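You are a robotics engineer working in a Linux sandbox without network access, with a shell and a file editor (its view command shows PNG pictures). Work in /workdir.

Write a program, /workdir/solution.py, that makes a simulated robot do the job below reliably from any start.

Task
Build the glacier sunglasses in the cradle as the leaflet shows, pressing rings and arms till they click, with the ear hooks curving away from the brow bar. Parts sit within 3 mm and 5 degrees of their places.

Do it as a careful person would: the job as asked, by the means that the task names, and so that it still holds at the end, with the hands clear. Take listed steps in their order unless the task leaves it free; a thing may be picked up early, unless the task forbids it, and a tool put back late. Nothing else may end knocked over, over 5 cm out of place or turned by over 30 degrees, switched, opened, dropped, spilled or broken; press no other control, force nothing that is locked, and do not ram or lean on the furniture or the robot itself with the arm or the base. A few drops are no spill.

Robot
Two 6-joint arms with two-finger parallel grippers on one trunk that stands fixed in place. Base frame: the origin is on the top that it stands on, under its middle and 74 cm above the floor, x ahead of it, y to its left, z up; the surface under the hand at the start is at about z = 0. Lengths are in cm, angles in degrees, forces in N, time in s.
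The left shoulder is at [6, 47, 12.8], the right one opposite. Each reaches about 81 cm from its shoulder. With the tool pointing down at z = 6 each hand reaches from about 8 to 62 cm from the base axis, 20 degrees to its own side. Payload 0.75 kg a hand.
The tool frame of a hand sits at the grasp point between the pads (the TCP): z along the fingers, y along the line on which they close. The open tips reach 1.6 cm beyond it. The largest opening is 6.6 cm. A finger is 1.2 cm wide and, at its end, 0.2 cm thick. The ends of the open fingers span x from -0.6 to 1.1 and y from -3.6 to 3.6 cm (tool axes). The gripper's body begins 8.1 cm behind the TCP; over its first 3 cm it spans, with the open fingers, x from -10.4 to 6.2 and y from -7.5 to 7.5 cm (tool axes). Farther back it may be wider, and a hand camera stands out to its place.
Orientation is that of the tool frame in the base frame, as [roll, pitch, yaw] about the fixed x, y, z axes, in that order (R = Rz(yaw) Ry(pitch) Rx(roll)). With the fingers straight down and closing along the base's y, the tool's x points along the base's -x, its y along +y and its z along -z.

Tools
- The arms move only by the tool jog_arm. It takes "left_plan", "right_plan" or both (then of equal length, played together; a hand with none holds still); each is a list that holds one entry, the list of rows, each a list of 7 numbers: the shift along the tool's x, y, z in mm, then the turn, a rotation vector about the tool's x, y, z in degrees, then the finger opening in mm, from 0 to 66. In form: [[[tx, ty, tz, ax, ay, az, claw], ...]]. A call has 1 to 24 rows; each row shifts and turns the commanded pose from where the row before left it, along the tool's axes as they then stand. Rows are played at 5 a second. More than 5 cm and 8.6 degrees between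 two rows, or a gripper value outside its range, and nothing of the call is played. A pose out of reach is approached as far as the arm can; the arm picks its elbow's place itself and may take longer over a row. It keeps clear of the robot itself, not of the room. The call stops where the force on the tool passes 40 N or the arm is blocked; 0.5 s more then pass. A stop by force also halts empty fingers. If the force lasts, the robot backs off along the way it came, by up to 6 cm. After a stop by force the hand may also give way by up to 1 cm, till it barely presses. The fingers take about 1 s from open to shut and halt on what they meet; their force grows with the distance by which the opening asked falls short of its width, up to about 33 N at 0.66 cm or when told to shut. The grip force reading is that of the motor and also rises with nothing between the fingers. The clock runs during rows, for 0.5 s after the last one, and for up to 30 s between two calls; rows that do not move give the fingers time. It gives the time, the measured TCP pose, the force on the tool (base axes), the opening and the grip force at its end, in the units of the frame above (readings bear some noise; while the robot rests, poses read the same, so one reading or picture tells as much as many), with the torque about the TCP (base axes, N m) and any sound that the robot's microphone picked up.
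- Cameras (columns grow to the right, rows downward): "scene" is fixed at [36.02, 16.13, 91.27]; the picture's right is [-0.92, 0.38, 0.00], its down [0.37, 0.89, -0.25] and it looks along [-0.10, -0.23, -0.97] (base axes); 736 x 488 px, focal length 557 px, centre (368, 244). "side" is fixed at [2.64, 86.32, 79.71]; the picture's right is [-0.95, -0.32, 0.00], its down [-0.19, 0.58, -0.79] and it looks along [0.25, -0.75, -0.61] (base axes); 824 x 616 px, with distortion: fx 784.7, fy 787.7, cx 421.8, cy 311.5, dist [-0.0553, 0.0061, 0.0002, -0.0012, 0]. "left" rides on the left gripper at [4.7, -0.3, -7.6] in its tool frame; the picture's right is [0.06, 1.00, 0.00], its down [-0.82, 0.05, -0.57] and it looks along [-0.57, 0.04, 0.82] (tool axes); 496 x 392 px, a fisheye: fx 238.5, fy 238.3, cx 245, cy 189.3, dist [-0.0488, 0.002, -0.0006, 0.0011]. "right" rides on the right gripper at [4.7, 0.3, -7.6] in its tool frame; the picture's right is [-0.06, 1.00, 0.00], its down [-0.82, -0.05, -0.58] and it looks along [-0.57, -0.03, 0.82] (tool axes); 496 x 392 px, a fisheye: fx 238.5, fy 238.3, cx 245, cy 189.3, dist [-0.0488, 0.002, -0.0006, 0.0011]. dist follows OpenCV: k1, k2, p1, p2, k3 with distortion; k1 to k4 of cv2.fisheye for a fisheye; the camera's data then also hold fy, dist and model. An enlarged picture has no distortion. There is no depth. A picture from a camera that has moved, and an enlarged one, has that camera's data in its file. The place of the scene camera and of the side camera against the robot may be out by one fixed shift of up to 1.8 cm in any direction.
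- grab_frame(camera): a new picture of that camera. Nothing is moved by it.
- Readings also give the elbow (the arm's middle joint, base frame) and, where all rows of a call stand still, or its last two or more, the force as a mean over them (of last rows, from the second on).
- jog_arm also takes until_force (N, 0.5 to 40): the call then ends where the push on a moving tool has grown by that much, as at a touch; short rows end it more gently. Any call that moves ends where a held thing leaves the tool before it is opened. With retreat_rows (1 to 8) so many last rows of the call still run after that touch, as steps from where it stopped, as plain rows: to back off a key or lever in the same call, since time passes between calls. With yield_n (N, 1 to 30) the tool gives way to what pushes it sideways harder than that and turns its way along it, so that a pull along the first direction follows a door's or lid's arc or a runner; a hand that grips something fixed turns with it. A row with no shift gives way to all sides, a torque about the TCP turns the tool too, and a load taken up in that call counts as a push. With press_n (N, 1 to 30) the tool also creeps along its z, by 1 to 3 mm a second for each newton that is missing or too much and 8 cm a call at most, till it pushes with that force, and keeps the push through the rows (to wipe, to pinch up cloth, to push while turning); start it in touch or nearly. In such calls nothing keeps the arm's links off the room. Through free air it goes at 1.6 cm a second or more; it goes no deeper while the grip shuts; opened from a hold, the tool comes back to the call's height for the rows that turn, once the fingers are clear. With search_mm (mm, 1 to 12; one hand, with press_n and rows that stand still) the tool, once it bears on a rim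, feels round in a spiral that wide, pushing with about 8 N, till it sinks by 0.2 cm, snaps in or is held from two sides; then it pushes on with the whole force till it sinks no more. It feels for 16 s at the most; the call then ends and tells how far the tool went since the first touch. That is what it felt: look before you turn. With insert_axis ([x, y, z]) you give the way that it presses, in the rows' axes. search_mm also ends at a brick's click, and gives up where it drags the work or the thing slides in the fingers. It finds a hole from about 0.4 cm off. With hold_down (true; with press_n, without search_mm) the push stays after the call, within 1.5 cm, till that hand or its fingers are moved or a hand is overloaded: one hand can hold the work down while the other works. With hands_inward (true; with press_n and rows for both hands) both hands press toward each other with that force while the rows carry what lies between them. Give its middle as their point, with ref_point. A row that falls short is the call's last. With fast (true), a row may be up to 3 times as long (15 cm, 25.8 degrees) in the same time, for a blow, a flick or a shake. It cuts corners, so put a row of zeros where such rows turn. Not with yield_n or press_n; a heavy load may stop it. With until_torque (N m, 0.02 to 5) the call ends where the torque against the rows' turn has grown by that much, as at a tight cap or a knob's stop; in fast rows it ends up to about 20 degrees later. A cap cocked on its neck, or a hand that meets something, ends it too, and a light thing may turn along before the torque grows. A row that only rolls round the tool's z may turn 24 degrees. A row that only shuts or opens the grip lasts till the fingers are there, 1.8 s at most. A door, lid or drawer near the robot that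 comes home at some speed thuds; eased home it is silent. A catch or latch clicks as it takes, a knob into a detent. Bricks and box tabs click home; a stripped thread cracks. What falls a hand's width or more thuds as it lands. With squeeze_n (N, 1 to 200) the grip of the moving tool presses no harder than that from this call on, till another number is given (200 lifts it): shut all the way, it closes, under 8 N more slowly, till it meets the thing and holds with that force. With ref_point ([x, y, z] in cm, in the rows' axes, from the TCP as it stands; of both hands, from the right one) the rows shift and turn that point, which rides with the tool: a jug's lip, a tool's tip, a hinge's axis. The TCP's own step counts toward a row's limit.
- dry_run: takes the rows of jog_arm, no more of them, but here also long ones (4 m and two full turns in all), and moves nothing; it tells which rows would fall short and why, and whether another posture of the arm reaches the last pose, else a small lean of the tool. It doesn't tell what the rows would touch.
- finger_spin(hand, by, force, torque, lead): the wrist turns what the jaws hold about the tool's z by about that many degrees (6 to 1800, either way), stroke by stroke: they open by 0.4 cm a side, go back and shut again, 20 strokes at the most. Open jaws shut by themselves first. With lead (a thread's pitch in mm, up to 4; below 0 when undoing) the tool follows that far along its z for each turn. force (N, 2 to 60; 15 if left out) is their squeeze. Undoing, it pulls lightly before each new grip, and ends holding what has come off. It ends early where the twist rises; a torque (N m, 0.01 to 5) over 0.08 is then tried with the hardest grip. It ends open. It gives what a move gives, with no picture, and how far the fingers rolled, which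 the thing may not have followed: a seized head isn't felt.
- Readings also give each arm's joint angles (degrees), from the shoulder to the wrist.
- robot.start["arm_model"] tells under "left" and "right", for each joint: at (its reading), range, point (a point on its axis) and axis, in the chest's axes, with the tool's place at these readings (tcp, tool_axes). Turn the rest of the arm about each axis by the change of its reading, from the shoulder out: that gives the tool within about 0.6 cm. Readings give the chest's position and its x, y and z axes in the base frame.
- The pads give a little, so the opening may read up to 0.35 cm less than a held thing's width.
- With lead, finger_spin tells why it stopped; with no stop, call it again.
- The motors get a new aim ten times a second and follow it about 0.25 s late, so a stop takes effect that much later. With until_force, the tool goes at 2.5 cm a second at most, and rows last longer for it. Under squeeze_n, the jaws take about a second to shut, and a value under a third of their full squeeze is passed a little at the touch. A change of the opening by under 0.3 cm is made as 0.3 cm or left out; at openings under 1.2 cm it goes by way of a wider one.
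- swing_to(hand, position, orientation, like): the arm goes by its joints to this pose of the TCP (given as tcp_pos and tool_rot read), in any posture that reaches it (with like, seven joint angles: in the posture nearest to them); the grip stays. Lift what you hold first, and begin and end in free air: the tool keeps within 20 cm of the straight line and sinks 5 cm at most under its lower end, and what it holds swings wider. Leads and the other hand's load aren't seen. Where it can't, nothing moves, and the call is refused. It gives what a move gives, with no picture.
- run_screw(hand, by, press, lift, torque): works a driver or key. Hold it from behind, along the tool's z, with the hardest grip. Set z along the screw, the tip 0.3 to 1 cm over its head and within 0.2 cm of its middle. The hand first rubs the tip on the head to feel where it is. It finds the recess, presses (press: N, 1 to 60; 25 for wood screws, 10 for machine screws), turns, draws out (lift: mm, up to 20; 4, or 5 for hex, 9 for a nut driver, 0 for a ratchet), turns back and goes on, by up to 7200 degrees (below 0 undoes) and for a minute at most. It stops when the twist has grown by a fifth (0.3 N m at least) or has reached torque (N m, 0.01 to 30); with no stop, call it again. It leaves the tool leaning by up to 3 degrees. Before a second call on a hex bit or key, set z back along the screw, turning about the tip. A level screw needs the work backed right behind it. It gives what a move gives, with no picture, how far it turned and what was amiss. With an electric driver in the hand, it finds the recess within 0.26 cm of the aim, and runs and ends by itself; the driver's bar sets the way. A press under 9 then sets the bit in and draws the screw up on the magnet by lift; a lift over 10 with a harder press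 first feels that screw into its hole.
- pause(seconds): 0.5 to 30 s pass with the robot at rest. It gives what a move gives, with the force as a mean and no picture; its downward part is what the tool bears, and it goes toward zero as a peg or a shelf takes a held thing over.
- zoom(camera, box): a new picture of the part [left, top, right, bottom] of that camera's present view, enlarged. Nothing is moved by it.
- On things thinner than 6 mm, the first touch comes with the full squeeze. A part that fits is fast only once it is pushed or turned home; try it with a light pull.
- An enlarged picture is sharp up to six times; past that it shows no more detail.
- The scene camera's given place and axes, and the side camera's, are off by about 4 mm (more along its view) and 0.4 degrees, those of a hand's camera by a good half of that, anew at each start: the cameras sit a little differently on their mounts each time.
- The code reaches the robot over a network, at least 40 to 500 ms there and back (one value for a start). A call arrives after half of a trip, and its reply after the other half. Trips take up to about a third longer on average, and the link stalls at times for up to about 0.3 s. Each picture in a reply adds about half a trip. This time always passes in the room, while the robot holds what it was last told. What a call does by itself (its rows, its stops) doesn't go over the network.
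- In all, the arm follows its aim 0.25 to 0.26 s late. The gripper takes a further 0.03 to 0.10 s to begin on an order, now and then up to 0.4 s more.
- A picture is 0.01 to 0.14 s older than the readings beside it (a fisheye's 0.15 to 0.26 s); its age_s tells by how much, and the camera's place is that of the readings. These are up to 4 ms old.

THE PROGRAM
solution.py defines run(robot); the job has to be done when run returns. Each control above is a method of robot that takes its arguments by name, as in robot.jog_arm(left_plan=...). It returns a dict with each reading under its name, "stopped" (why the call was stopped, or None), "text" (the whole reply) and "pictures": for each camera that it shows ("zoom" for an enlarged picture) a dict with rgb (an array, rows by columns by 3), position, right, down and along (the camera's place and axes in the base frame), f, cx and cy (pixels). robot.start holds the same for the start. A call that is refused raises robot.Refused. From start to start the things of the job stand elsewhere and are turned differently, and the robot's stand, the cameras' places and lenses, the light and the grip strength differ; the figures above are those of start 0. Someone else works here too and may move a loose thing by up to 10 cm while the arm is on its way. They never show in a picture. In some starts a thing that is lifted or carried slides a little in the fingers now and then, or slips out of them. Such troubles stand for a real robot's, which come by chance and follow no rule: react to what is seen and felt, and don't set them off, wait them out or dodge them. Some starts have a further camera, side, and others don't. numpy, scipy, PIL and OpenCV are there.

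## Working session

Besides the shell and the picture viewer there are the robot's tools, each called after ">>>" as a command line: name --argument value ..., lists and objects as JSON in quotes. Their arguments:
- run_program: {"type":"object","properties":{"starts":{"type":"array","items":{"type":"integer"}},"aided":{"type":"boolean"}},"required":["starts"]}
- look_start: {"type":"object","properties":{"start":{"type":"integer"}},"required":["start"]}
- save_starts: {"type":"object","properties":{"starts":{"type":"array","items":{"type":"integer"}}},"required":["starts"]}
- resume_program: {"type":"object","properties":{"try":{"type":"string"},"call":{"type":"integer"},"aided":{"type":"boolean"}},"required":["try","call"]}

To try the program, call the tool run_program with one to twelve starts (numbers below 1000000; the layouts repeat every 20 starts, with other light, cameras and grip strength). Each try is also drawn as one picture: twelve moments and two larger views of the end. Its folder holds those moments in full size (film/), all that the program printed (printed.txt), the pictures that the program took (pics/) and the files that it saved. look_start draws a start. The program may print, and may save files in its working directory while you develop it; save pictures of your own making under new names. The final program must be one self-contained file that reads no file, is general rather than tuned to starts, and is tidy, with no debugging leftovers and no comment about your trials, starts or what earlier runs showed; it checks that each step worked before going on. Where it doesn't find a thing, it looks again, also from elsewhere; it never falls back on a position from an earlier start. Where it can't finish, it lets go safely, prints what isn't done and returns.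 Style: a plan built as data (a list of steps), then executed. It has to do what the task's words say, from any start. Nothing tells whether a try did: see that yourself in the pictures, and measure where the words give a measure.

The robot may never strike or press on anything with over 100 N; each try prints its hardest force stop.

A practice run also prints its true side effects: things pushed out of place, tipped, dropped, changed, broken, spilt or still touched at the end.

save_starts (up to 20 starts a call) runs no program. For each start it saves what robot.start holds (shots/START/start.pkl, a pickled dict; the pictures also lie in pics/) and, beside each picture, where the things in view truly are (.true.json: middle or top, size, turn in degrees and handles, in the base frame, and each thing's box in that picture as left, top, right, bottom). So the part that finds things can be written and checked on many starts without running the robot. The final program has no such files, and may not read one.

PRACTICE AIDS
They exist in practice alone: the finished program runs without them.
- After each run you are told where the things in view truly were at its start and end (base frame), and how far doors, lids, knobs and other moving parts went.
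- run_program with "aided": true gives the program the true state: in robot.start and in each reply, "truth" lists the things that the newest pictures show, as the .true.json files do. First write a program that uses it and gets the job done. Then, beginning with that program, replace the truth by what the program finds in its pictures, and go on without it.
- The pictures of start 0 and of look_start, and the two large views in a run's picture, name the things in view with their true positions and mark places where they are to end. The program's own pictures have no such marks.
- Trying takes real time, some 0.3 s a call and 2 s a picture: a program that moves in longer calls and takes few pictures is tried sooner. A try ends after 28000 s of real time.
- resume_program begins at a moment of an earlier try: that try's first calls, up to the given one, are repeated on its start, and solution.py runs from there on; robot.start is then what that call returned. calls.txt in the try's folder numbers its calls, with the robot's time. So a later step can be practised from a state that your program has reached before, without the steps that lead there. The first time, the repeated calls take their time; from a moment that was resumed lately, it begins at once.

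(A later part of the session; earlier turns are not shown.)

```bash
cd /workdir && cat src/e_hand.py src/f_scene.py src/g_motion.py
```

```text
# ---------------------------------------------------------------------------
# One hand: its commands, its readings, its camera and where it truly is
# ---------------------------------------------------------------------------

WIDEST = 6.6

# Spreads of what parts a hand from its readings: the base's pose in the world, an offset
# in each joint, and a rest in the tool's frame that fades as the posture changes.
MOUNT_SPREAD = np.r_[1.5, 1.5, 0.15, np.radians([0.2, 0.2, 1.5])]
OFFSET_SPREAD = np.radians([1.0, 1.0, 1.0, 2.5, 2.5, 2.5])
REST_SPREAD = np.r_[np.full(3, 0.12), np.radians(np.full(3, 0.5))]
REST_FADES = np.radians(60)


class Trouble(Exception):
    """Something did not go as it should; the step may be tried again."""


def read_pose(reply, side):
    angles = reply[side + '_tool_rot']
    return pose(reply[side + '_tcp_pos'], Rotation.from_euler('xyz', angles, degrees=True).as_matrix())


def camera_pose(picture):
    axes = np.column_stack([picture['right'], picture['down'], picture['along']])
    return pose(picture['position'], nearest_rotation(axes))


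class Hand:
    def __init__(self, robot, side):
        self.robot, self.side = robot, side
        self.chain = Chain(robot.start, side)
        self.aim = read_pose(robot.start, side)
        self.q = np.radians(robot.start[side + '_joint angles'])[JOINTS]
        self.opening = self.width = WIDEST
        self.clicks = 0
        self.poised = False
        self.held, self.held_width = None, 0.0
        self.anchor(pose())
        self.tool = Body('tool')
        self.camera = Body('camera', None, inv(self.aim) @ camera_pose(robot.start['pictures'][side]), self.tool)
        self.first_shot = Shot(robot.start['pictures'][side], self.camera)
        self.partner = None
        self.fingers = [Body(name, SHAPES[name], parent=self.tool, matched=False) for name in ('finger+', 'finger-')]
        self.palm = Body('palm', SHAPES['palm'], parent=self.tool, matched=False)
        self.forearm = Body('forearm', SHAPES['forearm'], matched=False)
        self.bodies = self.fingers + [self.palm, self.forearm]
        self.absorb(robot.start)

    @property
    def base(self):
        return self.mount @ twist(self.errors[:6])

    def true_pose(self, q, errors=None):
        e = self.errors if errors is None else errors
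        return self.mount @ twist(e[:6]) @ self.chain.forward(q + e[6:12]) @ twist(e[12:])

    def joints(self, T, near=None):
        """The joint readings at which the tool truly has the pose T; None if it is out of reach."""
        q = self.chain.inverse(inv(self.base) @ T @ inv(twist(self.errors[12:])), near)
        return None if q is None else q - self.errors[6:12]

    def outline_at(self, q, width):
        """The shapes of the hand and its forearm, and their poses, in a posture."""
        T = self.true_pose(q)
        poses = [T @ pose((0, s * width / 2, 0)) for s in BOTH] + [T, self.base @ self.chain.forearm(q)]
        return list(zip([body.shape for body in self.bodies], poses))

    def absorb(self, reply):
        """Take in new readings. The joint angles are coarse, and are refined by the tool's pose."""
        self.width, self.push = reply[self.side + '_grip_width'], reply[self.side + '_ft_force'][2]
        coarse = np.radians(reply[self.side + '_joint angles'])[JOINTS]
        q = self.chain.inverse(read_pose(reply, self.side), coarse)
        q = coarse if q is None else q
        keep = np.r_[np.ones(12), np.full(6, np.exp(-np.linalg.norm(q - self.q) / REST_FADES))]
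        self.errors = self.errors * keep
        self.doubt = self.doubt * np.outer(keep, keep)
        self.doubt[12:, 12:] += np.diag(REST_SPREAD ** 2 * (1.005 - keep[12:] ** 2))
        self.q = q
        self.tool.local = self.true_pose(q)
        self.forearm.local = self.base @ self.chain.forearm(q)
        for finger, s in zip(self.fingers, BOTH):
            finger.local = pose((0, s * self.width / 2, 0))

    def take_in(self, reply):
        for hand in (self, self.partner):
            hand.absorb(reply)
            hand.clicks += len(re.findall(r'heard: .*(?:snap|click)', reply['text']))

    def anchor(self, board):
        """Start afresh from a rough pose of the board in the base frame."""
        self.mount = inv(board)
        self.errors = np.zeros(18)
        self.doubt = np.diag(np.r_[MOUNT_SPREAD, OFFSET_SPREAD, 2 * REST_SPREAD] ** 2)

    def sensitivity(self):
        back = inv(self.true_pose(self.q))
        return np.column_stack([untwist(back @ self.true_pose(self.q, self.errors + 1e-4 * e)) * 1e4
                                for e in np.eye(18)])

    def expect(self):
        """Set the tool's pose and doubt to what the readings tell."""
        H = self.sensitivity()
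        self.tool.local, self.tool.doubt = self.true_pose(self.q), H @ self.doubt @ H.T

    def learn(self):
        """Correct the errors by the pose and doubt that the pictures gave the tool."""
        H = self.sensitivity()
        before = H @ self.doubt @ H.T
        gain = self.doubt @ H.T @ np.linalg.inv(before)
        for _ in range(4):
            self.errors = self.errors + gain @ untwist(inv(self.true_pose(self.q)) @ self.tool.T)
        self.doubt = self.doubt - gain @ (before - self.tool.doubt) @ gain.T

    def shot(self, focus=None, radius=None):
        """A whole picture, or an enlarged one of what lies within radius of the point focus."""
        if focus is None:
            picture = self.robot.grab_frame(camera=self.side)['pictures'][self.side]
        else:
            whole = self.first_shot
            half = whole.f[0] * np.arctan2(radius, np.linalg.norm(focus - self.camera.T[:3, 3]))
            half = np.clip(half, 42, 150)
            u, v = np.clip(whole.pixels(np.asarray(focus)), half, whole.size - half)
            box_ = [int(u - half), int(v - half), int(u + half), int(v + half)]
            picture = self.robot.zoom(camera=self.side, box=box_)['pictures']['zoom']
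        return Shot(picture, self.camera)

    def play(self, aims, opening=None, **options):
        """Send the aims (base frame) as rows. Gives the reason for a stop, or None."""
        self.poised = False
        if opening is not None:
            self.opening = float(np.clip(opening, 0, WIDEST))
        aims = [T for A, B in zip([self.aim] + aims, aims) for T in line(A, B, 3.3)]
        for first in range(0, len(aims), 24):
            rows, aim = [], self.aim
            for T in aims[first:first + 24]:
                d = untwist(inv(aim) @ T)
                shift, angles = (10 * d[:3]).round(1), np.degrees(d[3:]).round(2)
                rows.append([*shift.tolist(), *angles.tolist(), 10 * self.opening])
                aim = aim @ twist(np.r_[shift / 10, np.radians(angles)])
            reply = self.robot.jog_arm(**{self.side + '_plan': [rows]}, **options)
            self.aim = aim
            self.take_in(reply)
            if reply['stopped']:
                self.aim = read_pose(reply, self.side)
                return reply['stopped']
        return None

    def correction(self, T, point=(0, 0, 0), share=1.0):
        """The aim, changed by what the tool lacks to have the pose T; point is given in its frame."""
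        q = self.joints(T, self.q)
        if q is None:
            raise Trouble('a pose is out of reach')
        now, goal = self.chain.forward(self.q), self.chain.forward(q)
        R = rot(share * rotvec(goal[:3, :3] @ now[:3, :3].T)) @ self.aim[:3, :3]
        at = apply(self.aim, point) + share * (apply(goal, point) - apply(now, point))
        return pose(at - R @ np.asarray(point, float), R)
# ---------------------------------------------------------------------------
# The scene: what stands where, kept up to date by looking
# ---------------------------------------------------------------------------

# Room (cm) that each piece of a hand keeps from things, beyond what a move asks for.
SLACK = {SHAPES['palm']: 0.6, SHAPES['forearm']: 1.5}
HANDS_APART = 2.0


def separation(a, A, b, B, within):
    """Distance between the shapes a and b at the poses A and B, at most within."""
    V = inv(B) @ A
    if (np.abs(apply(V, a.middle) - b.middle) > b.half + np.abs(V[:3, :3]) @ a.half + within).any():
        return within
    return min(b.distance(apply(V, a.points), within).min(), a.distance(apply(inv(V), b.points), within).min())


class Scene:
    def __init__(self, robot, kinds):
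        self.robot = robot
        self.hands = [Hand(robot, side) for side in ('left', 'right')]
        for hand, partner in zip(self.hands, self.hands[::-1]):
            hand.partner = partner
        self.board = Body('board', SHAPES['board'])
        self.fixtures = [self.board] + [Body(name, SHAPES[name], matched=False) for name in ('table', 'leaflet')]
        self.stock = [Body(kind, SHAPES[kind]) for kind in kinds]
        self.parts = []    # those of the stock whose places are known

    def bodies(self):
        return self.fixtures + self.parts + [body for hand in self.hands for body in hand.bodies]

    def holder(self, part):
        return next((hand for hand in self.hands if part.parent is hand.tool), None)

    def riders(self, part):
        """A part and all that sits on it."""
        return [other for other in self.stock if part in other.lineage()]

    def forget(self, part):
        self.parts = [other for other in self.parts if part not in other.lineage()]

    def rest(self):
        self.hands[0].take_in(self.robot.pause(seconds=0.5))

    def look(self, hands, focus=None, radius=None):
        """Take a whole picture with each hand, and an enlarged one of the focus, and fit to them all."""
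        self.rest()
        shots = [(hand, hand.shot()) for hand in hands]
        return self.study(shots + [(hand, hand.shot(focus, radius)) for hand in hands if focus is not None])

    def freeze(self, shot):
        """Keep a picture for later use, with its camera and the hands as they stand now."""
        shot.camera = Body('camera', None, shot.camera.T)
        shot.screens = [Body(body.name, body.shape, body.T) for hand in self.hands for body in hand.bodies]
        return shot

    def study(self, shots):
        """Fit to (hand, shot) pairs; what fits badly is given more play and fitted again."""
        hands = [hand for hand in self.hands if any(hand is h for h, _ in shots)]
        free = [hand.tool for hand in hands] + self.parts
        for part in self.parts:
            part.loosen(0.01, 0.15)
        kept = [(part.local, part.doubt) for part in self.parts]
        best, poor = None, []
        for widen in (0, 1, 3):
            for part, (local, doubt) in zip(self.parts, kept):
                part.local, part.doubt = local, doubt
                if part in poor:
                    part.loosen(0.12 * widen, 2.5 * widen)
            for hand in hands:
                if self.board in poor:
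                    hand.doubt[12:, 12:] += np.diag(2 * widen * REST_SPREAD) ** 2
                hand.expect()
            result = fit([shot for _, shot in shots], self.bodies(), free)
            if best is None or sum(result.found.values()) > 1.04 * sum(best[0].found.values()):
                best = result, [(body.local, body.doubt) for body in free], [hand.doubt.copy() for hand in hands]
            poor = [body for body, n in best[0].sought.items() if n >= 25 and best[0].share(body) < 0.55]
            if not poor:
                break
        result, poses, doubts = best
        if sum(result.found.values()) < max(30, 0.4 * sum(result.sought.values())):
            result, poses = Fit(result.sought, {}, result.shots, result.detail), [None] * len(hands) + kept
        for body, fitted in zip(free, poses):
            body.local, body.doubt = fitted or (body.local, body.doubt)
        for hand, doubt in zip(hands, doubts):
            hand.doubt = doubt
            hand.learn() if result.found else hand.expect()
        for part in self.parts:
            if result.found and result.sought.get(part, 0) >= 15:
                part.missed = part.missed + 1 if result.share(part) < 0.3 else 0
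        return result

    def jolt(self):
        """Allow for the board having slid under a touch."""
        for hand in self.hands:
            A = adjoint(inv(hand.base)) * np.r_[0.08, 0.08, 0, 0, 0, np.radians(0.2)]
            hand.doubt[:6, :6] += A @ A.T

    def in_sight(self, eye, focus, size, bodies):
        """Whether nothing hides what lies within size of the focus."""
        targets = focus + 0.6 * size * np.vstack([np.zeros(3), np.eye(3), -np.eye(3)[:2]])
        distance = np.linalg.norm(focus - eye)
        for body in bodies:
            V = inv(body.T)
            if body.shape.cast(apply(V, eye), unit(targets - eye) @ V[:3, :3].T)[0].min() < distance - 3 * size:
                return False
        return True

    def clearance(self, outline, ignore=(), within=1.5):
        """Least room between the (shape, pose) pairs of an outline and the things of the scene."""
        least = within
        for body in self.fixtures + self.parts:
            if body not in ignore and all(other.name != 'tool' for other in body.lineage()):
                B = body.T
                for shape, T in outline:
                    slack = SLACK.get(shape, 0)
                    least = min(least, separation(shape, T, body.shape, B, within + slack) - slack)
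        return least

    def room(self, hand, q, width=None, within=1.5):
        """Least room around a hand and what it holds, in a posture."""
        outline = hand.outline_at(q, hand.width if width is None else width)
        moved = hand.true_pose(q) @ inv(hand.tool.T)
        outline += [(part.shape, moved @ part.T) for part in self.parts if hand.tool in part.lineage()]
        least = self.clearance(outline, (), within)
        for body in hand.partner.bodies + [part for part in self.parts if hand.partner.tool in part.lineage()]:
            for shape, T in outline:
                least = min(least, separation(shape, T, body.shape, body.T, within + HANDS_APART) - HANDS_APART)
        return least
# ---------------------------------------------------------------------------
# Moving: long ways through free air, and short ones with care
# ---------------------------------------------------------------------------

# How far (degrees) each joint's aim can lie below and above its reading in free air.
FREE_LAG = np.radians([[-0.4, -1.9, -1.0, -0.7, -1.0, -0.7], [0.4, 0.9, 1.0, 0.7, 1.0, 0.7]])
SAG = 0.5        # cm by which the aim is kept above a way, as the arm hangs below it
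BERTH = 1.3      # cm of room kept on long ways
RUN_UP = 1.8     # cm of slow way in which the joints take up their play
TOUCH = 7.5      # N of upward force that the reading passes only when the tool has met something
STIFFNESS = 13   # N by which it grows for each cm that the aim then gains on the tool
MOST_LEAD = 4.0  # cm by which the aim may ever gain on the tool


def check(hand, stopped):
    """Raise the trouble that a move's stop or the fingers' width tells of."""
    for each in (hand, hand.partner):
        if each.held is not None and (each.width < each.held_width - 0.25 or 'left the tool' in (stopped or '')):
            raise Trouble(f'the {each.held.name} slipped out of the {each.side} hand')
    if stopped:
        raise Trouble(f'the {hand.side} hand was stopped: {stopped}')


def sweep(hand, a, b):
    """Postures from a to b, evenly in the joints and close enough together for rows."""
    coarse = [hand.true_pose(q) for q in np.linspace(a, b, 7)]
    distance, angle = np.max([gap(A, B) for A, B in zip(coarse, coarse[1:])], axis=0) * 6
    return list(np.linspace(a, b, 1 + max(1, int(np.ceil(max(distance / 2.2, angle / 7)))))[1:])


def straight(hand, a, b):
    """Postures from a to b that keep the tool on a straight line."""
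    postures = [hand.joints(T, a) for T in line(hand.true_pose(a), hand.true_pose(b), 1.5)]
    return sweep(hand, a, b) if any(q is None for q in postures) else postures


def raised(hand, q, height, backward):
    """A posture with the tool at least at that height: straight up or back along the fingers, as it can be reached."""
    T = hand.true_pose(q)
    rise, up = height - T[2, 3], T[:3, 2] / min(T[2, 2], -0.5) if backward else Z
    inward = unit((apply(hand.base, hand.chain.points[1]) - T[:3, 3]) * (1, 1, 0))
    for pull in (0, 0.2, 0.4, 0.8, 1.4) if rise > 0.5 else ():
        above = hand.joints(shifted(T, rise * (up + pull * inward)), q)
        if np.isfinite(hand.chain.strain(above)):
            return above
    return q


def roundabout(hand, goal, free):
    """Legs found by growing a tree of random steps from each end till the two can be joined."""
    random, trees = np.random.default_rng(0), ([[hand.q]], [[goal]])
    for k in range(600):
        tree, other = trees[k % 2], trees[1 - k % 2]
        way = tree[random.integers(len(tree))]
        T, size = hand.true_pose(way[-1]), random.uniform(0.3, 1)
        T = shifted(T, size * random.normal((0, 0, 4), 5)) @ pose(R=rot(size * random.normal(0, 0.25, 3)))
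        q = hand.joints(T, way[-1])
        if np.isfinite(hand.chain.strain(q)) and free(sweep(hand, way[-1], q)):
            tree.append(way + [q])
            rest = min(other, key=lambda w: np.abs(w[-1] - q)[:3].sum() + 0.1 * random.random())
            if free(sweep(hand, q, rest[-1])):
                stops = (tree[-1] + rest[::-1])[::1 - 2 * (k % 2)]
                return [sweep(hand, a, b) for a, b in zip(stops, stops[1:])]
    return None


def find_way(scene, hand, goal):
    """Legs (lists of postures) that lead low to the goal without touching anything; None if none do."""
    ends = [(hand.true_pose(q)[:3, 3], scene.room(hand, q) - 0.1) for q in (hand.q, goal)]

    def free(postures, berth=BERTH):
        for q in postures:
            at = hand.true_pose(q)[:3, 3]
            if scene.room(hand, q) < min(berth, *[room + 0.15 * np.linalg.norm(at - end) for end, room in ends]):
                return False
        return True

    low = min(end[2] for end, _ in ends)
    for rise, backward in itertools.product((0, 2, 4, 7, 10, 14, 18, 23, 29), (False, True)):
        stops = [hand.q, *[raised(hand, q, low + rise, backward) for q in (hand.q, goal)], goal]
        legs = [way(hand, a, b) for way, a, b in zip((straight, sweep, straight), stops, stops[1:]) if a is not b]
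        if all(map(free, legs)):
            return legs
    return roundabout(hand, goal, lambda postures: free(postures, 0.7 * BERTH))


def travel(scene, hand, T):
    goal = hand.joints(T)
    legs = None if goal is None else find_way(scene, hand, goal)
    if legs is None:
        raise Trouble(f'there is no free way for the {hand.side} hand')
    for leg in legs:
        aims = [shifted(hand.chain.forward(q), SAG * Z) for q in leg]
        check(hand, hand.play(aims + aims[-1:]))
        aimed = hand.chain.inverse(hand.aim, hand.q)
        if aimed is not None:
            hand.aim = hand.chain.forward(hand.q + np.clip(aimed - hand.q, *FREE_LAG))


def nudge(hand, T, stride):
    """Move the aim by what the tool lacks to have the pose T."""
    check(hand, hand.play(line(hand.aim, hand.correction(T), stride)))


def lack(hand, T, point=(0, 0, 0), back=Z):
    """What a point of the tool lacks to be where it is at the pose T: sideways, backward, and the angle."""
    miss = apply(T, point) - apply(hand.tool.T, point)
    return np.linalg.norm(np.cross(miss, back)), miss @ back, gap(hand.tool.T, T)[1]


def settle(hand, T, within=0.1, height=0.15, point=(0, 0, 0), back=Z, tries=7):
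    """Come in on the pose T by the same slow way, each time aiming off by what was missed.

    Friction then holds every joint back alike, so a move that goes on from here keeps its line.
    """
    for attempt in range(tries):
        aside, ahead, angle = lack(hand, T, point, back)
        if hand.poised and aside < within and abs(ahead) < height and angle < 1.0:
            return True
        share = 1.0 if attempt < 2 else max(0.45, 1.5 / attempt) if aside < 0.15 else 0.9
        aim = hand.correction(T, point, share)
        top = shifted(aim, RUN_UP * hand.base[:3, :3].T @ back)
        way_out, way_in = line(hand.aim, top, 0.45), line(top, aim, 0.13)
        for aims in [way_out + way_in] if len(way_out + way_in) <= 24 else [way_out, way_in]:
            check(hand, hand.play(aims))
        if hand.push > TOUCH + 3:
            raise Trouble(f'something holds the {hand.side} hand up')
        hand.poised = True
    aside, ahead, _ = lack(hand, T, point, back)
    return aside < within and abs(ahead) < height


def advance(hand, way, distance, step=0.25, firm=TOUCH, track=None):
    """Go so far along a way, by the readings, steering toward the line through the pose track if one is given.

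    Tells whether the tool got there, and did not halt under the force firm.
    """
    start, aimed, gone = hand.tool.T[:3, 3], 0.0, 0.0
    while gone < distance - 0.04:
        T, more = hand.tool.T, np.clip(distance - gone, 0.4 * step, step)
        if track is not None:
            T = blend(T, shifted(track, (T - track)[:3, 3] @ way * way), 0.6)
        nudge(hand, shifted(T, more * way), 0.08 if way[2] < 0 else 0.25)
        aimed, before, gone = aimed + more, gone, (hand.tool.T[:3, 3] - start) @ way
        if aimed - gone > MOST_LEAD or hand.push > firm and gone - before < 0.6 * more:
            return False
    return True


def ease(hand):
    """Take back the force with which the tool presses down."""
    if hand.push > 5:
        nudge(hand, shifted(hand.tool.T, (hand.push - 4) / STIFFNESS * Z), 0.15)


def draw(hand, distance, way=Z, step=0.7):
    """Draw the tool out along a straight line."""
    if not advance(hand, way, distance, step, np.inf, hand.tool.T):
        raise Trouble(f'something holds the {hand.side} hand down')


def extricate(scene, hand):
    """Draw the hand on till it and what it holds are clear of everything."""
    for _ in range(8):
        if scene.room(hand, hand.q) > 0.25:
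            return
        draw(hand, 1.5, Z if hand.held else -hand.tool.T[:3, 2])


def set_opening(hand, opening, **options):
    poised = hand.poised
    hand.play([hand.aim] * 2, opening, **options)
    hand.poised = poised


def spread(scene, hand):
    """Open the empty fingers as far as gives them the most room."""
    best = scene.room(hand, hand.q), hand.opening
    for opening in np.arange(WIDEST, hand.opening, -0.4)[::-1]:
        room = scene.room(hand, hand.q, opening)
        if room < best[0] - 0.1:
            break
        best = max(best[0], room), opening
    if best[1] > hand.opening:
        set_opening(hand, best[1])


def vantage(scene, hand, focus, across=None, size=1.0, unlike=()):
    """A free pose with a clear view of the focus, if need be across another line of sight."""
    offers = []
    for yaw, lean, distance in itertools.product(range(0, 360, 20), (0, 20, 35, 50), (7, 10, 14, 19)):
        T = pose(focus, tool_axes(yaw, lean)) @ pose((0, 0, -distance - size))
        sight = unit(focus - apply(T, hand.camera.local[:3, 3]))
        slant = 0 if across is None else 4 * (sight @ across) ** 2
        offers.append((distance / 10 + slant + sum(3 * max(0, sight @ u) ** 8 for u in unlike), T))
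    best, others = (np.inf, None), [body for body in scene.bodies() if body not in hand.bodies]
    for cost, T in sorted(offers, key=lambda offer: offer[0]):
        if cost > best[0]:
            break
        q = hand.joints(T)
        cost += hand.chain.strain(q)
        if cost < best[0] and scene.room(hand, q, WIDEST, within=2.5) > 2.0:
            eye = apply(T, hand.camera.local[:3, 3])
            if scene.in_sight(eye, focus, min(size, 1.5), others):
                best = cost, T
    return best[1]
```

```bash
cd /workdir && cat src/h_grasps.py src/i_finder.py
```

```text
# ---------------------------------------------------------------------------
# Grasps, and routes by which a part gets to its place
# ---------------------------------------------------------------------------

BACK_OFF = 3.5    # cm from which a grasp is approached, and to which the hand withdraws
DETOUR = 4.0      # cost of setting a part down on its way, or of passing it to the other hand
LAY_DOWN = [(-12, 6), (-12, -6)]    # bare table in front of the board
MEET = np.array([-13.0, 0.0, 15.0])


@dataclass(eq=False)
class Grasp:
    """The tool's pose in a part's frame, the part's width between the pads, and their squeeze (N)."""
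    pose: np.ndarray
    width: float
    cost: float = 0.0
    squeeze: float = 15.0
    spare: float = 1.2    # cm by which the fingers open wider than the part
    feel: bool = False    # the fingertips go down till they touch
    flat: bool = False    # the pads lie on flat faces, and so set the part square to them

    @property
    def freedom(self):
        return np.array([1, 0.1, 1, 0.08, 1, 0.08] if self.flat else [1, 0.5, 1, 1, 1, 1])

    @property
    def opening(self):
        return min(WIDEST, self.width + self.spare)

    @property
    def wide(self):
        return min(WIDEST, self.width + 2.4 * BERTH)


def pinches(at, width, bite, yaws, leans, cost=0.0, **how):
    """Grasps whose pads meet the point at, bite (cm) from their ends, closing across each yaw."""
    return [Grasp(pose(at, tool_axes(yaw, lean)) @ pose((-0.07, 0, bite - FINGERTIP)), width,
                  cost + (lean / 45) ** 2 + (lean < 0), **how) for yaw in yaws for lean in leans]


def nips(at, width, rest, yaws, leans=(0, 12, 24, 36, -12, -24)):
    """Grasps of a lying part by the very ends of the fingers, which reach down to the point at."""
    return [Grasp(pose(R=rest.T) @ pose(rest @ at + 0.53 * abs(np.sin(np.radians(lean))) * Z, tool_axes(yaw, lean))
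                  @ pose((-0.07, 0, -FINGERTIP)), width, 2.0 + (lean / 25) ** 2, 8.0, feel=True)
            for yaw in yaws for lean in leans]


ACROSS_X, ACROSS_Y, ALL_ROUND = (90, -90), (0, 180), range(0, 360, 20)
LEANS = (0, 15, 28, 40, 52, -20, -40)
SIDES = {1: FLAT, -1: FLAT.T}
GRASPS = {
    'frame': [g for s in BOTH for g in pinches((0, s * RIM_Y, 0.35), 5.5, 0.33, ACROSS_X, (0, 12, 24, -12))],
    'lens': pinches((0, 0, 0.1), 4.5, 0.25, ALL_ROUND, (0, 12, 24)) + nips((0, 0, 0), 4.5, UPRIGHT, ALL_ROUND, (0,)),
    'ring': pinches((0, 0, 0.42), 5.28, 0.3, ALL_ROUND, (0, 12, 24)),
    'arm': (pinches((0, 0, 4.2), 0.39, 0.8, ACROSS_Y, LEANS, squeeze=33.0, spare=1.4, flat=True)
            + pinches((0, 0, 4.2), 0.89, 0.8, ACROSS_X, LEANS, 1.5, squeeze=33.0, flat=True)
            + [g for s in BOTH for g in nips((0, -0.19 * s, 1.8), 0.89, SIDES[s], ACROSS_X)]),
    'shield': (pinches((0, 0, 2.3), 0.9, 0.6, ACROSS_Y, LEANS, flat=True)
               + pinches((0, 0, 2.55), 0.9, 0.35, ACROSS_Y, LEANS, 1.2, spare=0.55, flat=True)
               + [g for s in BOTH for g in nips((0, 0.11 * s, 0.7), 1.39, SIDES[s], ACROSS_X)]),
    'hook': (pinches((0, 0, 1.4), 0.65, 0.6, ACROSS_Y, LEANS, flat=True)
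             + pinches((0, 0, 1.3), 0.86, 0.5, ACROSS_X, (40, 52, -40), 0.3, flat=True)
             + [g for s in BOTH for g in nips((-1.1, -0.3 * s, 3.88), 0.53, SIDES[s], (30 * s, 180 + 30 * s))]),
}
# Turns about its upright axis that leave a part as it was.
SAME = {'frame': (0,), 'lens': ALL_ROUND, 'ring': ALL_ROUND, 'arm': (0, 180), 'shield': (0, 180), 'hook': (0,)}
LIFT = {'frame': 1.5, 'lens': 1.0, 'ring': 1.0, 'arm': 3.3, 'shield': 2.0, 'hook': 1.8}


@dataclass(eq=False)
class Seat:
    """A place for a part in a host's frame, which it enters from mouth (cm) above."""
    host: Body
    local: np.ndarray
    mouth: float = 0.0
    drop: float = 0.0     # cm above it at which the fingers meet the host

    def at(self, height=0.0):
        return self.host.T @ shifted(self.local, height * Z)

    @property
    def up(self):
        return self.host.T[:3, 2]


@dataclass(eq=False)
class Meeting:
    """A pose in the air at which the other hand takes a part over, and its grasp."""
    pose: np.ndarray
    grasp: Grasp


@dataclass
class Leg:
    """One carry: the hand takes the part with the grasp and brings it to a Seat or a Meeting."""
    cost: float = np.inf
    hand: Hand = None
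    grasp: Grasp = None
    end: object = None


def backed(T, distance=BACK_OFF):
    return T @ pose((0, 0, -distance))


def jaws(T, width):
    return [(SHAPES[name], T @ pose((0, s * width / 2, 0))) for name, s in (('finger+', 1), ('finger-', -1), ('palm', 0))]


def apart(one, other):
    """Least room between two hands, each given by its jaws."""
    return min(separation(a, A, b, B, 2.0) - SLACK.get(a, 0) - SLACK.get(b, 0) for a, A in one for b, B in other)


class Planner:
    """Finds the hands, grasps and halts by which one part can be taken to a seat."""

    def __init__(self, scene, part, failed=()):
        self.scene, self.part, self.known = scene, part, {}
        self.holds = [(hand, grasp) for hand in scene.hands for grasp in GRASPS[part.name]]
        self.failed = failed

    def cost(self, hand, grasp, P, rise):
        """Cost of the grasp with the part at P, where it has to move up or down by rise (cm)."""
        T = P @ grasp.pose
        key = hand.side, rise, grasp.width, (T.round(2) + 0.0).tobytes()
            self.known[key] = self.judge(hand, grasp, T, rise) if T[2, 2] < -0.45 else np.inf

    def judge(self, hand, grasp, T, rise):
        postures = [hand.joints(T)]
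        for other in (backed(T), shifted(T, rise * Z)):
            if np.isinf(hand.chain.strain(postures[-1])):
                return np.inf
            postures.append(hand.joints(other, postures[0]))
        cost = max(map(hand.chain.strain, postures))
        closest = -0.2 if grasp.feel else -0.03
        for q, least, width in zip(postures, (closest, 0.3, 0.0), (grasp.opening, grasp.wide, grasp.opening)):
            if np.isinf(cost):
                break
            room = self.scene.clearance(hand.outline_at(q, width), [self.part], 0.8)
            cost += np.inf if room < least else 0.8 - room
        return cost

    def takes(self, P, holds):
        """What it costs to take the part from P, for each of the holds that can."""
        costs = {(hand, grasp): grasp.cost + 1.5 * self.failed.count(grasp) + self.cost(hand, grasp, P, LIFT[self.part.name])
                 for hand, grasp in holds}
        return {hold: cost for hold, cost in costs.items() if np.isfinite(cost)}

    def best(self, P, takes, ahead):
        """The cheapest leg from P to one of the seats in ahead, which tells what each costs from there on."""
        best = Leg()
        for (hand, grasp), first in sorted(takes.items(), key=lambda take: take[1]):
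            for seat, rest in ahead.items():
                cost = first + rest + gap(P, seat.at())[1] / 180
                if cost < best.cost:
                    cost += self.cost(hand, grasp, seat.at(seat.drop), seat.mouth + 3.3)
                    best = Leg(cost, hand, grasp, seat) if cost < best.cost else best
        return best

    def halts(self):
        """Free seats at which the part can be left for a while."""
        part, board = self.part, self.scene.board
        seats = [Seat(board, pose(at), mouth) for at, mouth in STANDS.get(part.name, ()) if mouth > 0.5]
        rests = {'arm': [*SIDES.values()], 'hook': [*SIDES.values()], 'shield': [UPRIGHT, *SIDES.values()]}
        for rest, yaw, spot in itertools.product(rests.get(part.name, [UPRIGHT]), range(0, 360, 30), LAY_DOWN):
            R = turn(Z, yaw) @ rest
            at = np.r_[spot - (R @ part.shape.middle)[:2], -(part.shape.corners @ R[2]).min()]
            if self.scene.clearance([(part.shape, pose(at + Z, R))], [part]) > 0.5:
                seats.append(Seat(board, pose(at, R)))
        others = [other.T[:3, 3] for other in self.scene.parts if other is not part]
        return [seat for seat in seats if all(np.linalg.norm(seat.local[:3, 3] - at) > 3 for at in others)]

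    def meeting(self, hand, giving, taking):
        """Cost and pose of passing the part on from the hand's grasp to its partner's."""
        A, B = giving.pose, taking.pose
        if angle_between(A[:3, 2], B[:3, 2]) < 70:
            return np.inf, None
        room = min(apart(jaws(A, giving.opening), jaws(B, taking.opening)),
                   apart(jaws(A, giving.width), jaws(backed(B), taking.wide)))
        across = unit(B[:3, 2] - A[:3, 2]) * (1 if hand.side == 'left' else -1)
        down = unit(A[:3, 2] + B[:3, 2] + 1e-3 * A[:3, 0])
        best = np.inf, None
        for lean in (0, 20, 40, 60) if room > 0.2 else ():
            P = pose(MEET, turn(Y, -lean) @ nearest_rotation(np.array([np.cross(down, across), across, -down])))
            cost = 1.5 * max(0.0, 0.7 - room)
            for each, T in ((hand, P @ A), (hand.partner, P @ B), (hand.partner, P @ backed(B))):
                q = each.joints(T)
                cost += each.chain.strain(q)
                if cost < best[0] and self.scene.clearance(each.outline_at(q, WIDEST), [self.part]) < BERTH:
                    cost = np.inf
            best = (cost, P) if cost < best[0] else best
        return best

    def pass_on(self, takes, ahead, limit):
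        """The cheapest leg that ends with the part in the other hand, if it costs less than limit."""
        best = Leg(limit)
        for partner, taking in self.holds:
            rest = self.best(self.part.T, {(partner, taking): taking.cost + DETOUR}, ahead).cost
            for (hand, giving), first in sorted(takes.items(), key=lambda take: take[1]):
                if hand is not partner and first + rest < best.cost:
                    cost, P = self.meeting(hand, giving, taking)
                    if first + rest + cost < best.cost:
                        best = Leg(first + rest + cost, hand, giving, Meeting(P, taking))
        return best

    def first_leg(self, goals, holder=None):
        """The first leg of the cheapest route to one of the goals (seats, each with a cost)."""
        if holder is None:
            takes = self.takes(self.part.T, self.holds)
        else:
            takes = {(holder, Grasp(inv(self.part.local), holder.held_width)): 0.0}
        best = self.best(self.part.T, takes, goals)
        if best.cost > DETOUR + 1.5 + min(takes.values(), default=np.inf):
            ahead = dict(goals)
            useful = [hold for hold in self.holds if self.best(self.part.T, {hold: 0.0}, goals).hand]
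            for seat in self.halts():
                ahead[seat] = DETOUR + self.best(seat.at(), self.takes(seat.at(), useful), goals).cost
            best = self.best(self.part.T, takes, ahead)
            passing = self.pass_on(takes, ahead, best.cost)
            best = passing if passing.hand else best
        return best
# ---------------------------------------------------------------------------
# Finding things whose places are not known, by their colours and silhouettes
# ---------------------------------------------------------------------------

GROUNDS = {'table': 0.0, 'wood': BOARD_TOP, 'mat': MAT_TOP}
LIGHTS = np.array([0.5, 0.65, 0.82, 1.0, 1.25])
BENCH = np.array([(-26, -42), (17, 42)])    # the corners of the part of the table that is searched


def grid(us, vs):
    return np.stack(np.meshgrid(us, vs), axis=-1).astype(float)


def wood_on(shot, ground):
    """For points of the table's plane: 0.5 where the picture shows wood, -0.5 where not, 0 where it is dark."""
    uv = shot.pixels(np.dstack([ground, np.full(ground.shape[:2], BOARD_TOP)]))
    logs = np.log(shot.colours(uv) + DARK)
    lit = shot.shows(uv) & (np.abs(ground - (30, 0)) < (25, 45)).all(2)
    if not lit.any():
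        return np.zeros(lit.shape)
    lit &= logs.mean(2) > np.percentile(logs.mean(2)[lit], 80) - 0.9
    warmth = logs[..., 0] - logs[..., 2]
    return (np.clip((warmth - np.percentile(warmth[lit], 30)) / 0.4, 0, 1) - 0.5) * lit


def board_in(shots):
    """The board's pose in the base frame, by matching its plan to the wood that the pictures show."""
    xs, ys = np.arange(0, 61), np.arange(-50, 51)
    wood = sum(wood_on(shot, grid(xs, ys)) for shot in shots)
    best = -np.inf, None
    for yaw in range(0, 360, 2):
        x, y = np.moveaxis(grid(*2 * [np.arange(-34, 35)]) @ turn(Z, yaw)[:2, :2], 2, 0)
        off_board = np.maximum(np.abs(x - 2.5) - 10, np.abs(y) - 27)
        off_wood = np.maximum(off_board, np.minimum(4.5 - np.abs(x), 9 - np.abs(y)))
        plan = np.clip(-off_wood, -1, 1) * np.clip(4 - off_board, 0, 1)
        match = cv2.filter2D(wood, -1, plan, borderType=cv2.BORDER_CONSTANT)
        row, column = np.unravel_index(match.argmax(), match.shape)
        if match.max() > best[0]:
            best = match.max(), pose((xs[column], ys[row], 0), turn(Z, yaw))
    return best[1]


def misfit(logs, material):
    """How unlike a material the log colours are, in the light and with the sheen that suit best."""
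    colour = np.array(COLOURS[material])
    sheens = [0] if material in GROUNDS else [0, 0.1 * colour.max(), 0.25 * colour.max()]
    d = logs[:, None] - np.log([light * colour + sheen + DARK for light in LIGHTS for sheen in sheens])
    brighter = d.mean(2, keepdims=True)
    return (((d - brighter) / 0.08) ** 2 + (brighter / 0.4) ** 2).sum(2).min(1)


class Evidence:
    """For each cell of a picture, from -1 to 1: whether a material lies where bare ground is expected."""

    def __init__(self, shot, material, bodies, cell):
        self.shot, self.cell = shot, cell
        columns, rows = shot.size // cell
        colours = cv2.resize(shot.rgb[:rows * cell, :columns * cell], (columns, rows), interpolation=cv2.INTER_AREA)
        uv = ((grid(range(columns), range(rows)) + 0.5) * cell - 0.5).reshape(-1, 2)
        depth, _, expected = shot.cast(bodies + shot.screens, uv)
        self.hits = apply(shot.camera.T, shot.rays(uv) * np.minimum(depth, 1e3)[:, None])
        bare = np.any([(expected == MATERIALS.index(m)) & (np.abs(self.hits[:, 2] - z) < 0.01)
                       for m, z in GROUNDS.items()], axis=0) & shot.shows(uv)
        bare = cv2.erode(bare.reshape(rows, columns).astype(np.uint8), np.ones((3, 3))).ravel() > 0
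        self.map = np.zeros((rows, columns), np.float32)
        if bare.any():
            colours = colours.reshape(-1, 3)[bare] + 1
            colours *= np.median(np.array([*COLOURS.values()])[expected[bare]] / colours, axis=0)
            logs = np.log(colours + DARK)
            rivals = [m for m in (*GROUNDS, 'yellow', 'brown', 'red', 'grey', 'glass') if m != material]
            odds = np.min([misfit(logs, m) for m in rivals], axis=0).clip(max=40) - misfit(logs, material)
            self.map.ravel()[bare] = np.clip(odds / 4, -1, 1)

    def patches(self):
        """Area (square cm) and middle of each patch of the material on the bench."""
        count, labels = cv2.connectedComponents(cv2.dilate((self.map > 0.5).astype(np.uint8), np.ones((3, 3))))
        eye, found = self.shot.camera.T[:3, 3], []
        for k in range(1, count):
            hits = self.hits[((labels == k) & (self.map > 0.5)).ravel()]
            middle = hits.mean(0)
            if ((middle[:2] > BENCH[0]) & (middle[:2] < BENCH[1])).all():
                area = len(hits) * (self.cell * np.linalg.norm(middle - eye) / self.shot.f[0]) ** 2
                found.append((area, middle + 0.8 * unit(eye - middle)))
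        return found

    def under(self, clouds, grain):
        """For each cloud of points, the evidence (square cm) within its silhouette."""
        pixels = grain * self.shot.f[0] / np.linalg.norm(clouds[0, 0] - self.shot.camera.T[:3, 3])
        size = np.maximum(np.array(self.map.shape[::-1]) * self.cell / pixels, 4).astype(int)
        coarse = np.pad(cv2.resize(self.map, size, interpolation=cv2.INTER_AREA), 1)
        at = (self.shot.pixels(clouds) + 0.5) * size / self.cell / self.map.shape[::-1]
        at = np.clip(at + 1, 0, size + 1).astype(int)
        cells = np.sort(at[..., 1] * coarse.shape[1] + at[..., 0], axis=1)
        return (coarse.ravel()[cells] * (np.diff(cells, axis=1, prepend=-1) > 0)).sum(1) * grain ** 2


def filling(shape, random, count=700):
    """Points spread through a shape, and the grain at which they cover it."""
    P = shape.middle + shape.half * random.uniform(-1, 1, (20000, 3))
    P = P[shape.distance(P, 0.01) < 0]
    return P[:count] - shape.middle, (8 * shape.half.prod() * len(P) / 20000 / 300) ** (1 / 3)


def guesses(part, evidences, around, spread):
    """(Evidence, pose) for the part near a point, the best first: random poses, each bettered by small changes."""
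    random = np.random.default_rng(0)
    points, grain = filling(part.shape, random)

    def scores(R, at):
        clouds = np.einsum('nij,kj->nki', R, points) + at[:, None]
        sunk = np.maximum(floor_height(at) - clouds[..., 2].min(1), 0)
        return sum(evidence.under(clouds, grain) for evidence in evidences) - 3 * sunk

    found = []
    for rest in RESTS[part.name]:
        R = Rotation.from_rotvec(random.uniform(0, 2 * np.pi, (1500, 1)) * Z).as_matrix() @ rest
        at = around + random.normal(0, spread, (1500, 3))
        at[:, 2] = floor_height(at) - (points @ rest[2]).min() + random.choice([0, 0, 0, 1, 2], 1500)
        best = np.argsort(-scores(R, at))[:10]
        R, at = R[best], at[best]
        for size in np.geomspace(1, 0.15, 12):
            change = size * random.normal(0, (0.4, 0.4, 0.25, 0.07, 0.07, 0.25), (10, 24, 6))
            change[:, 0] = 0
            R = Rotation.from_rotvec(change[..., 3:].reshape(-1, 3)).as_matrix() @ np.repeat(R, 24, axis=0)
            at = (at[:, None] + change[..., :3]).reshape(-1, 3)
            score = scores(R, at)
            best = score.reshape(10, 24).argmax(1) + 24 * np.arange(10)
            R, at, score = R[best], at[best], score[best]
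        found += [(s, pose(p - r @ part.shape.middle, r)) for s, r, p in zip(score, R, at)]
    return sorted(found, key=lambda guess: -guess[0])


def floor_height(at):
    """Height of the cradle, the board or the bare table under points."""
    board = SHAPES['board']
    on_board = (np.abs(at[..., :2] - board.middle[:2]) < board.half[:2]).all(-1)
    return np.maximum(BOARD_TOP * on_board, MAT_TOP * (np.abs(at[..., :2]) < (4.5, 9)).all(-1))


def fallen(part):
    """The pose of a part that has come straight down."""
    return shifted(part.T, min(0, floor_height(part.middle) + 1.2 - apply(part.T, part.shape.corners)[:, 2].min()) * Z)


def lookout(hand, x, y, yaw, lean, distance):
    """A pose of the left hand that points at (x, y) on the table, or its mirror image for the right."""
    side = 1 if hand.side == 'left' else -1
    return backed(pose((x, side * y, 0), tool_axes(side * yaw, lean)), distance)


HOME = (-4, 27, -35, 10, 21)
LOOKOUTS = [(7, 12, -15, 20, 24), (4, 8, -65, 30, 24), (-12, 14, -30, 0, 26), (5, 26, -10, 15, 24)]


def post(scene, hand, place=HOME):
    """Send an empty hand to its home or to a lookout."""
    T = lookout(hand, *place)
    if hand.held is None and np.greater(gap(hand.tool.T, T), (2.5, 10)).any():
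        travel(scene, hand, T)
        set_opening(hand, WIDEST)


def find_board(scene):
    """Tie both hands to the board: roughly by the fixed camera, then each by its own."""
    for attempt, place in enumerate(LOOKOUTS):
        pictures = [scene.robot.grab_frame(camera=name)['pictures'][name]
                    for name in ('scene', 'left', 'right')[:3 if attempt else 1]]
        board = board_in([Shot(picture, Body('camera', None, camera_pose(picture))) for picture in pictures])
        for hand in scene.hands:
            hand.anchor(board)
        scene.look(scene.hands)
        if all([scene.look([hand]).sees(scene.board, 0.45, 50) for hand in scene.hands]):
            return
        for hand in scene.hands:
            travel(scene, hand, lookout(hand, *place[:-1], 30))
    raise Trouble('the board is not to be seen')


def calibrate(scene, hand):
    """Find how the camera sits on the hand, by the fingers that it sees."""
    for opening, play in ((WIDEST, 0.25), (1.6, 0.03)):
        set_opening(hand, opening)
        scene.rest()
        hand.camera.loosen(play, play)
        fingers = [Body(finger.name, finger.shape, finger.local, hand.tool) for finger in hand.fingers]
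        fit([hand.shot(hand.tool.T[:3, 3], 5)], fingers, [hand.camera], spacing=5)
    set_opening(hand, WIDEST)


def span(part):
    """Radius within which a part is looked at."""
    return np.linalg.norm(part.shape.half) + 1


def views_of(scene, focus, size):
    """Pictures of a place from two sides."""
    shots, sights = [], []
    for hand in sorted(2 * scene.hands, key=lambda h: np.linalg.norm(lookout(h, *HOME)[:3, 3] - focus)):
        if len(shots) < 2 and hand.held is None:
            post(scene, hand.partner)
            T = vantage(scene, hand, focus, size=size, unlike=sights)
            if T is not None:
                travel(scene, hand, T)
                set_opening(hand, WIDEST)
                scene.look([hand])
                shots.append(scene.freeze(scene.look([hand], focus, size + 2).shots[-1]))
                sights.append(unit(focus - hand.camera.T[:3, 3]))
    return shots


def examine(scene, part, focus, hints=()):
    """Look closely at a place and give the part the pose that fits best there. Tells whether one fits."""
    shots, known = views_of(scene, focus, span(part) - 1), scene.fixtures + scene.parts
    if not shots:
        return False
    evidences = [Evidence(shot, MATERIALS[part.shape.material[0]], known, 3) for shot in shots]
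    poses = []
    for _, T in guesses(part, evidences, focus, 0.8):
        alike = [gap(T, other)[1] for other in poses if angle_between(T[:3, 2], other[:3, 2]) < 40]
        if len(poses) < 6 and len(alike) < 2 and min(alike, default=180) > 30:
            poses.append(T)
    best = 0, None, None
    for k, T in enumerate([*hints, *poses]):
        part.put(T)
        for play in (0.1, 0.05) if k < len(hints) else (0.3, 0.15):
            part.loosen(play, 25 * play, afresh=True)
            seen = fit(shots, known + scene.riders(part), [part])
        merit = seen.found.get(part, 0) * seen.share(part) * (1.1 if k < len(hints) else 1)
        twin = any(other.name == part.name and np.linalg.norm(other.middle - part.middle) < 0.3 for other in known)
        if merit > best[0] and seen.sees(part, 0.6, 30) and not twin:
            best = merit, part.local, part.doubt
    if best[0]:
        part.local, part.doubt = best[1:]
        part.loosen(0.05, 0.5)
        scene.parts += scene.riders(part)
    return best[0] > 0


def search(scene, part, hints=()):
    """Find a part: first at the poses hinted at, then anywhere on the bench, from one lookout after another."""
    scene.forget(part)
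    if hints and examine(scene, part, apply(hints[0], part.shape.middle), hints):
        return
    for place in LOOKOUTS:
        for hand in scene.hands:
            post(scene, hand, place)
        shots, known = map(scene.freeze, scene.look(scene.hands).shots), scene.fixtures + scene.parts
        evidences = [Evidence(shot, MATERIALS[part.shape.material[0]], known, 1) for shot in shots]
        seeds = []
        for area, at in sorted((patch for e in evidences for patch in e.patches()), key=lambda patch: -patch[0]):
            if area > 0.3 and len(seeds) < 5 and all(np.linalg.norm(at - seed) > span(part) - 1 for seed in seeds):
                seeds.append(at)
        finds = [guesses(part, evidences, seed, 0.25 * span(part))[0] for seed in seeds]
        for score, T in sorted(finds, key=lambda find: -find[0])[:3]:
            if score > 0.5 and examine(scene, part, apply(T, part.shape.middle)):
                return
    raise Trouble(f'a {part.name} is not to be found')
```

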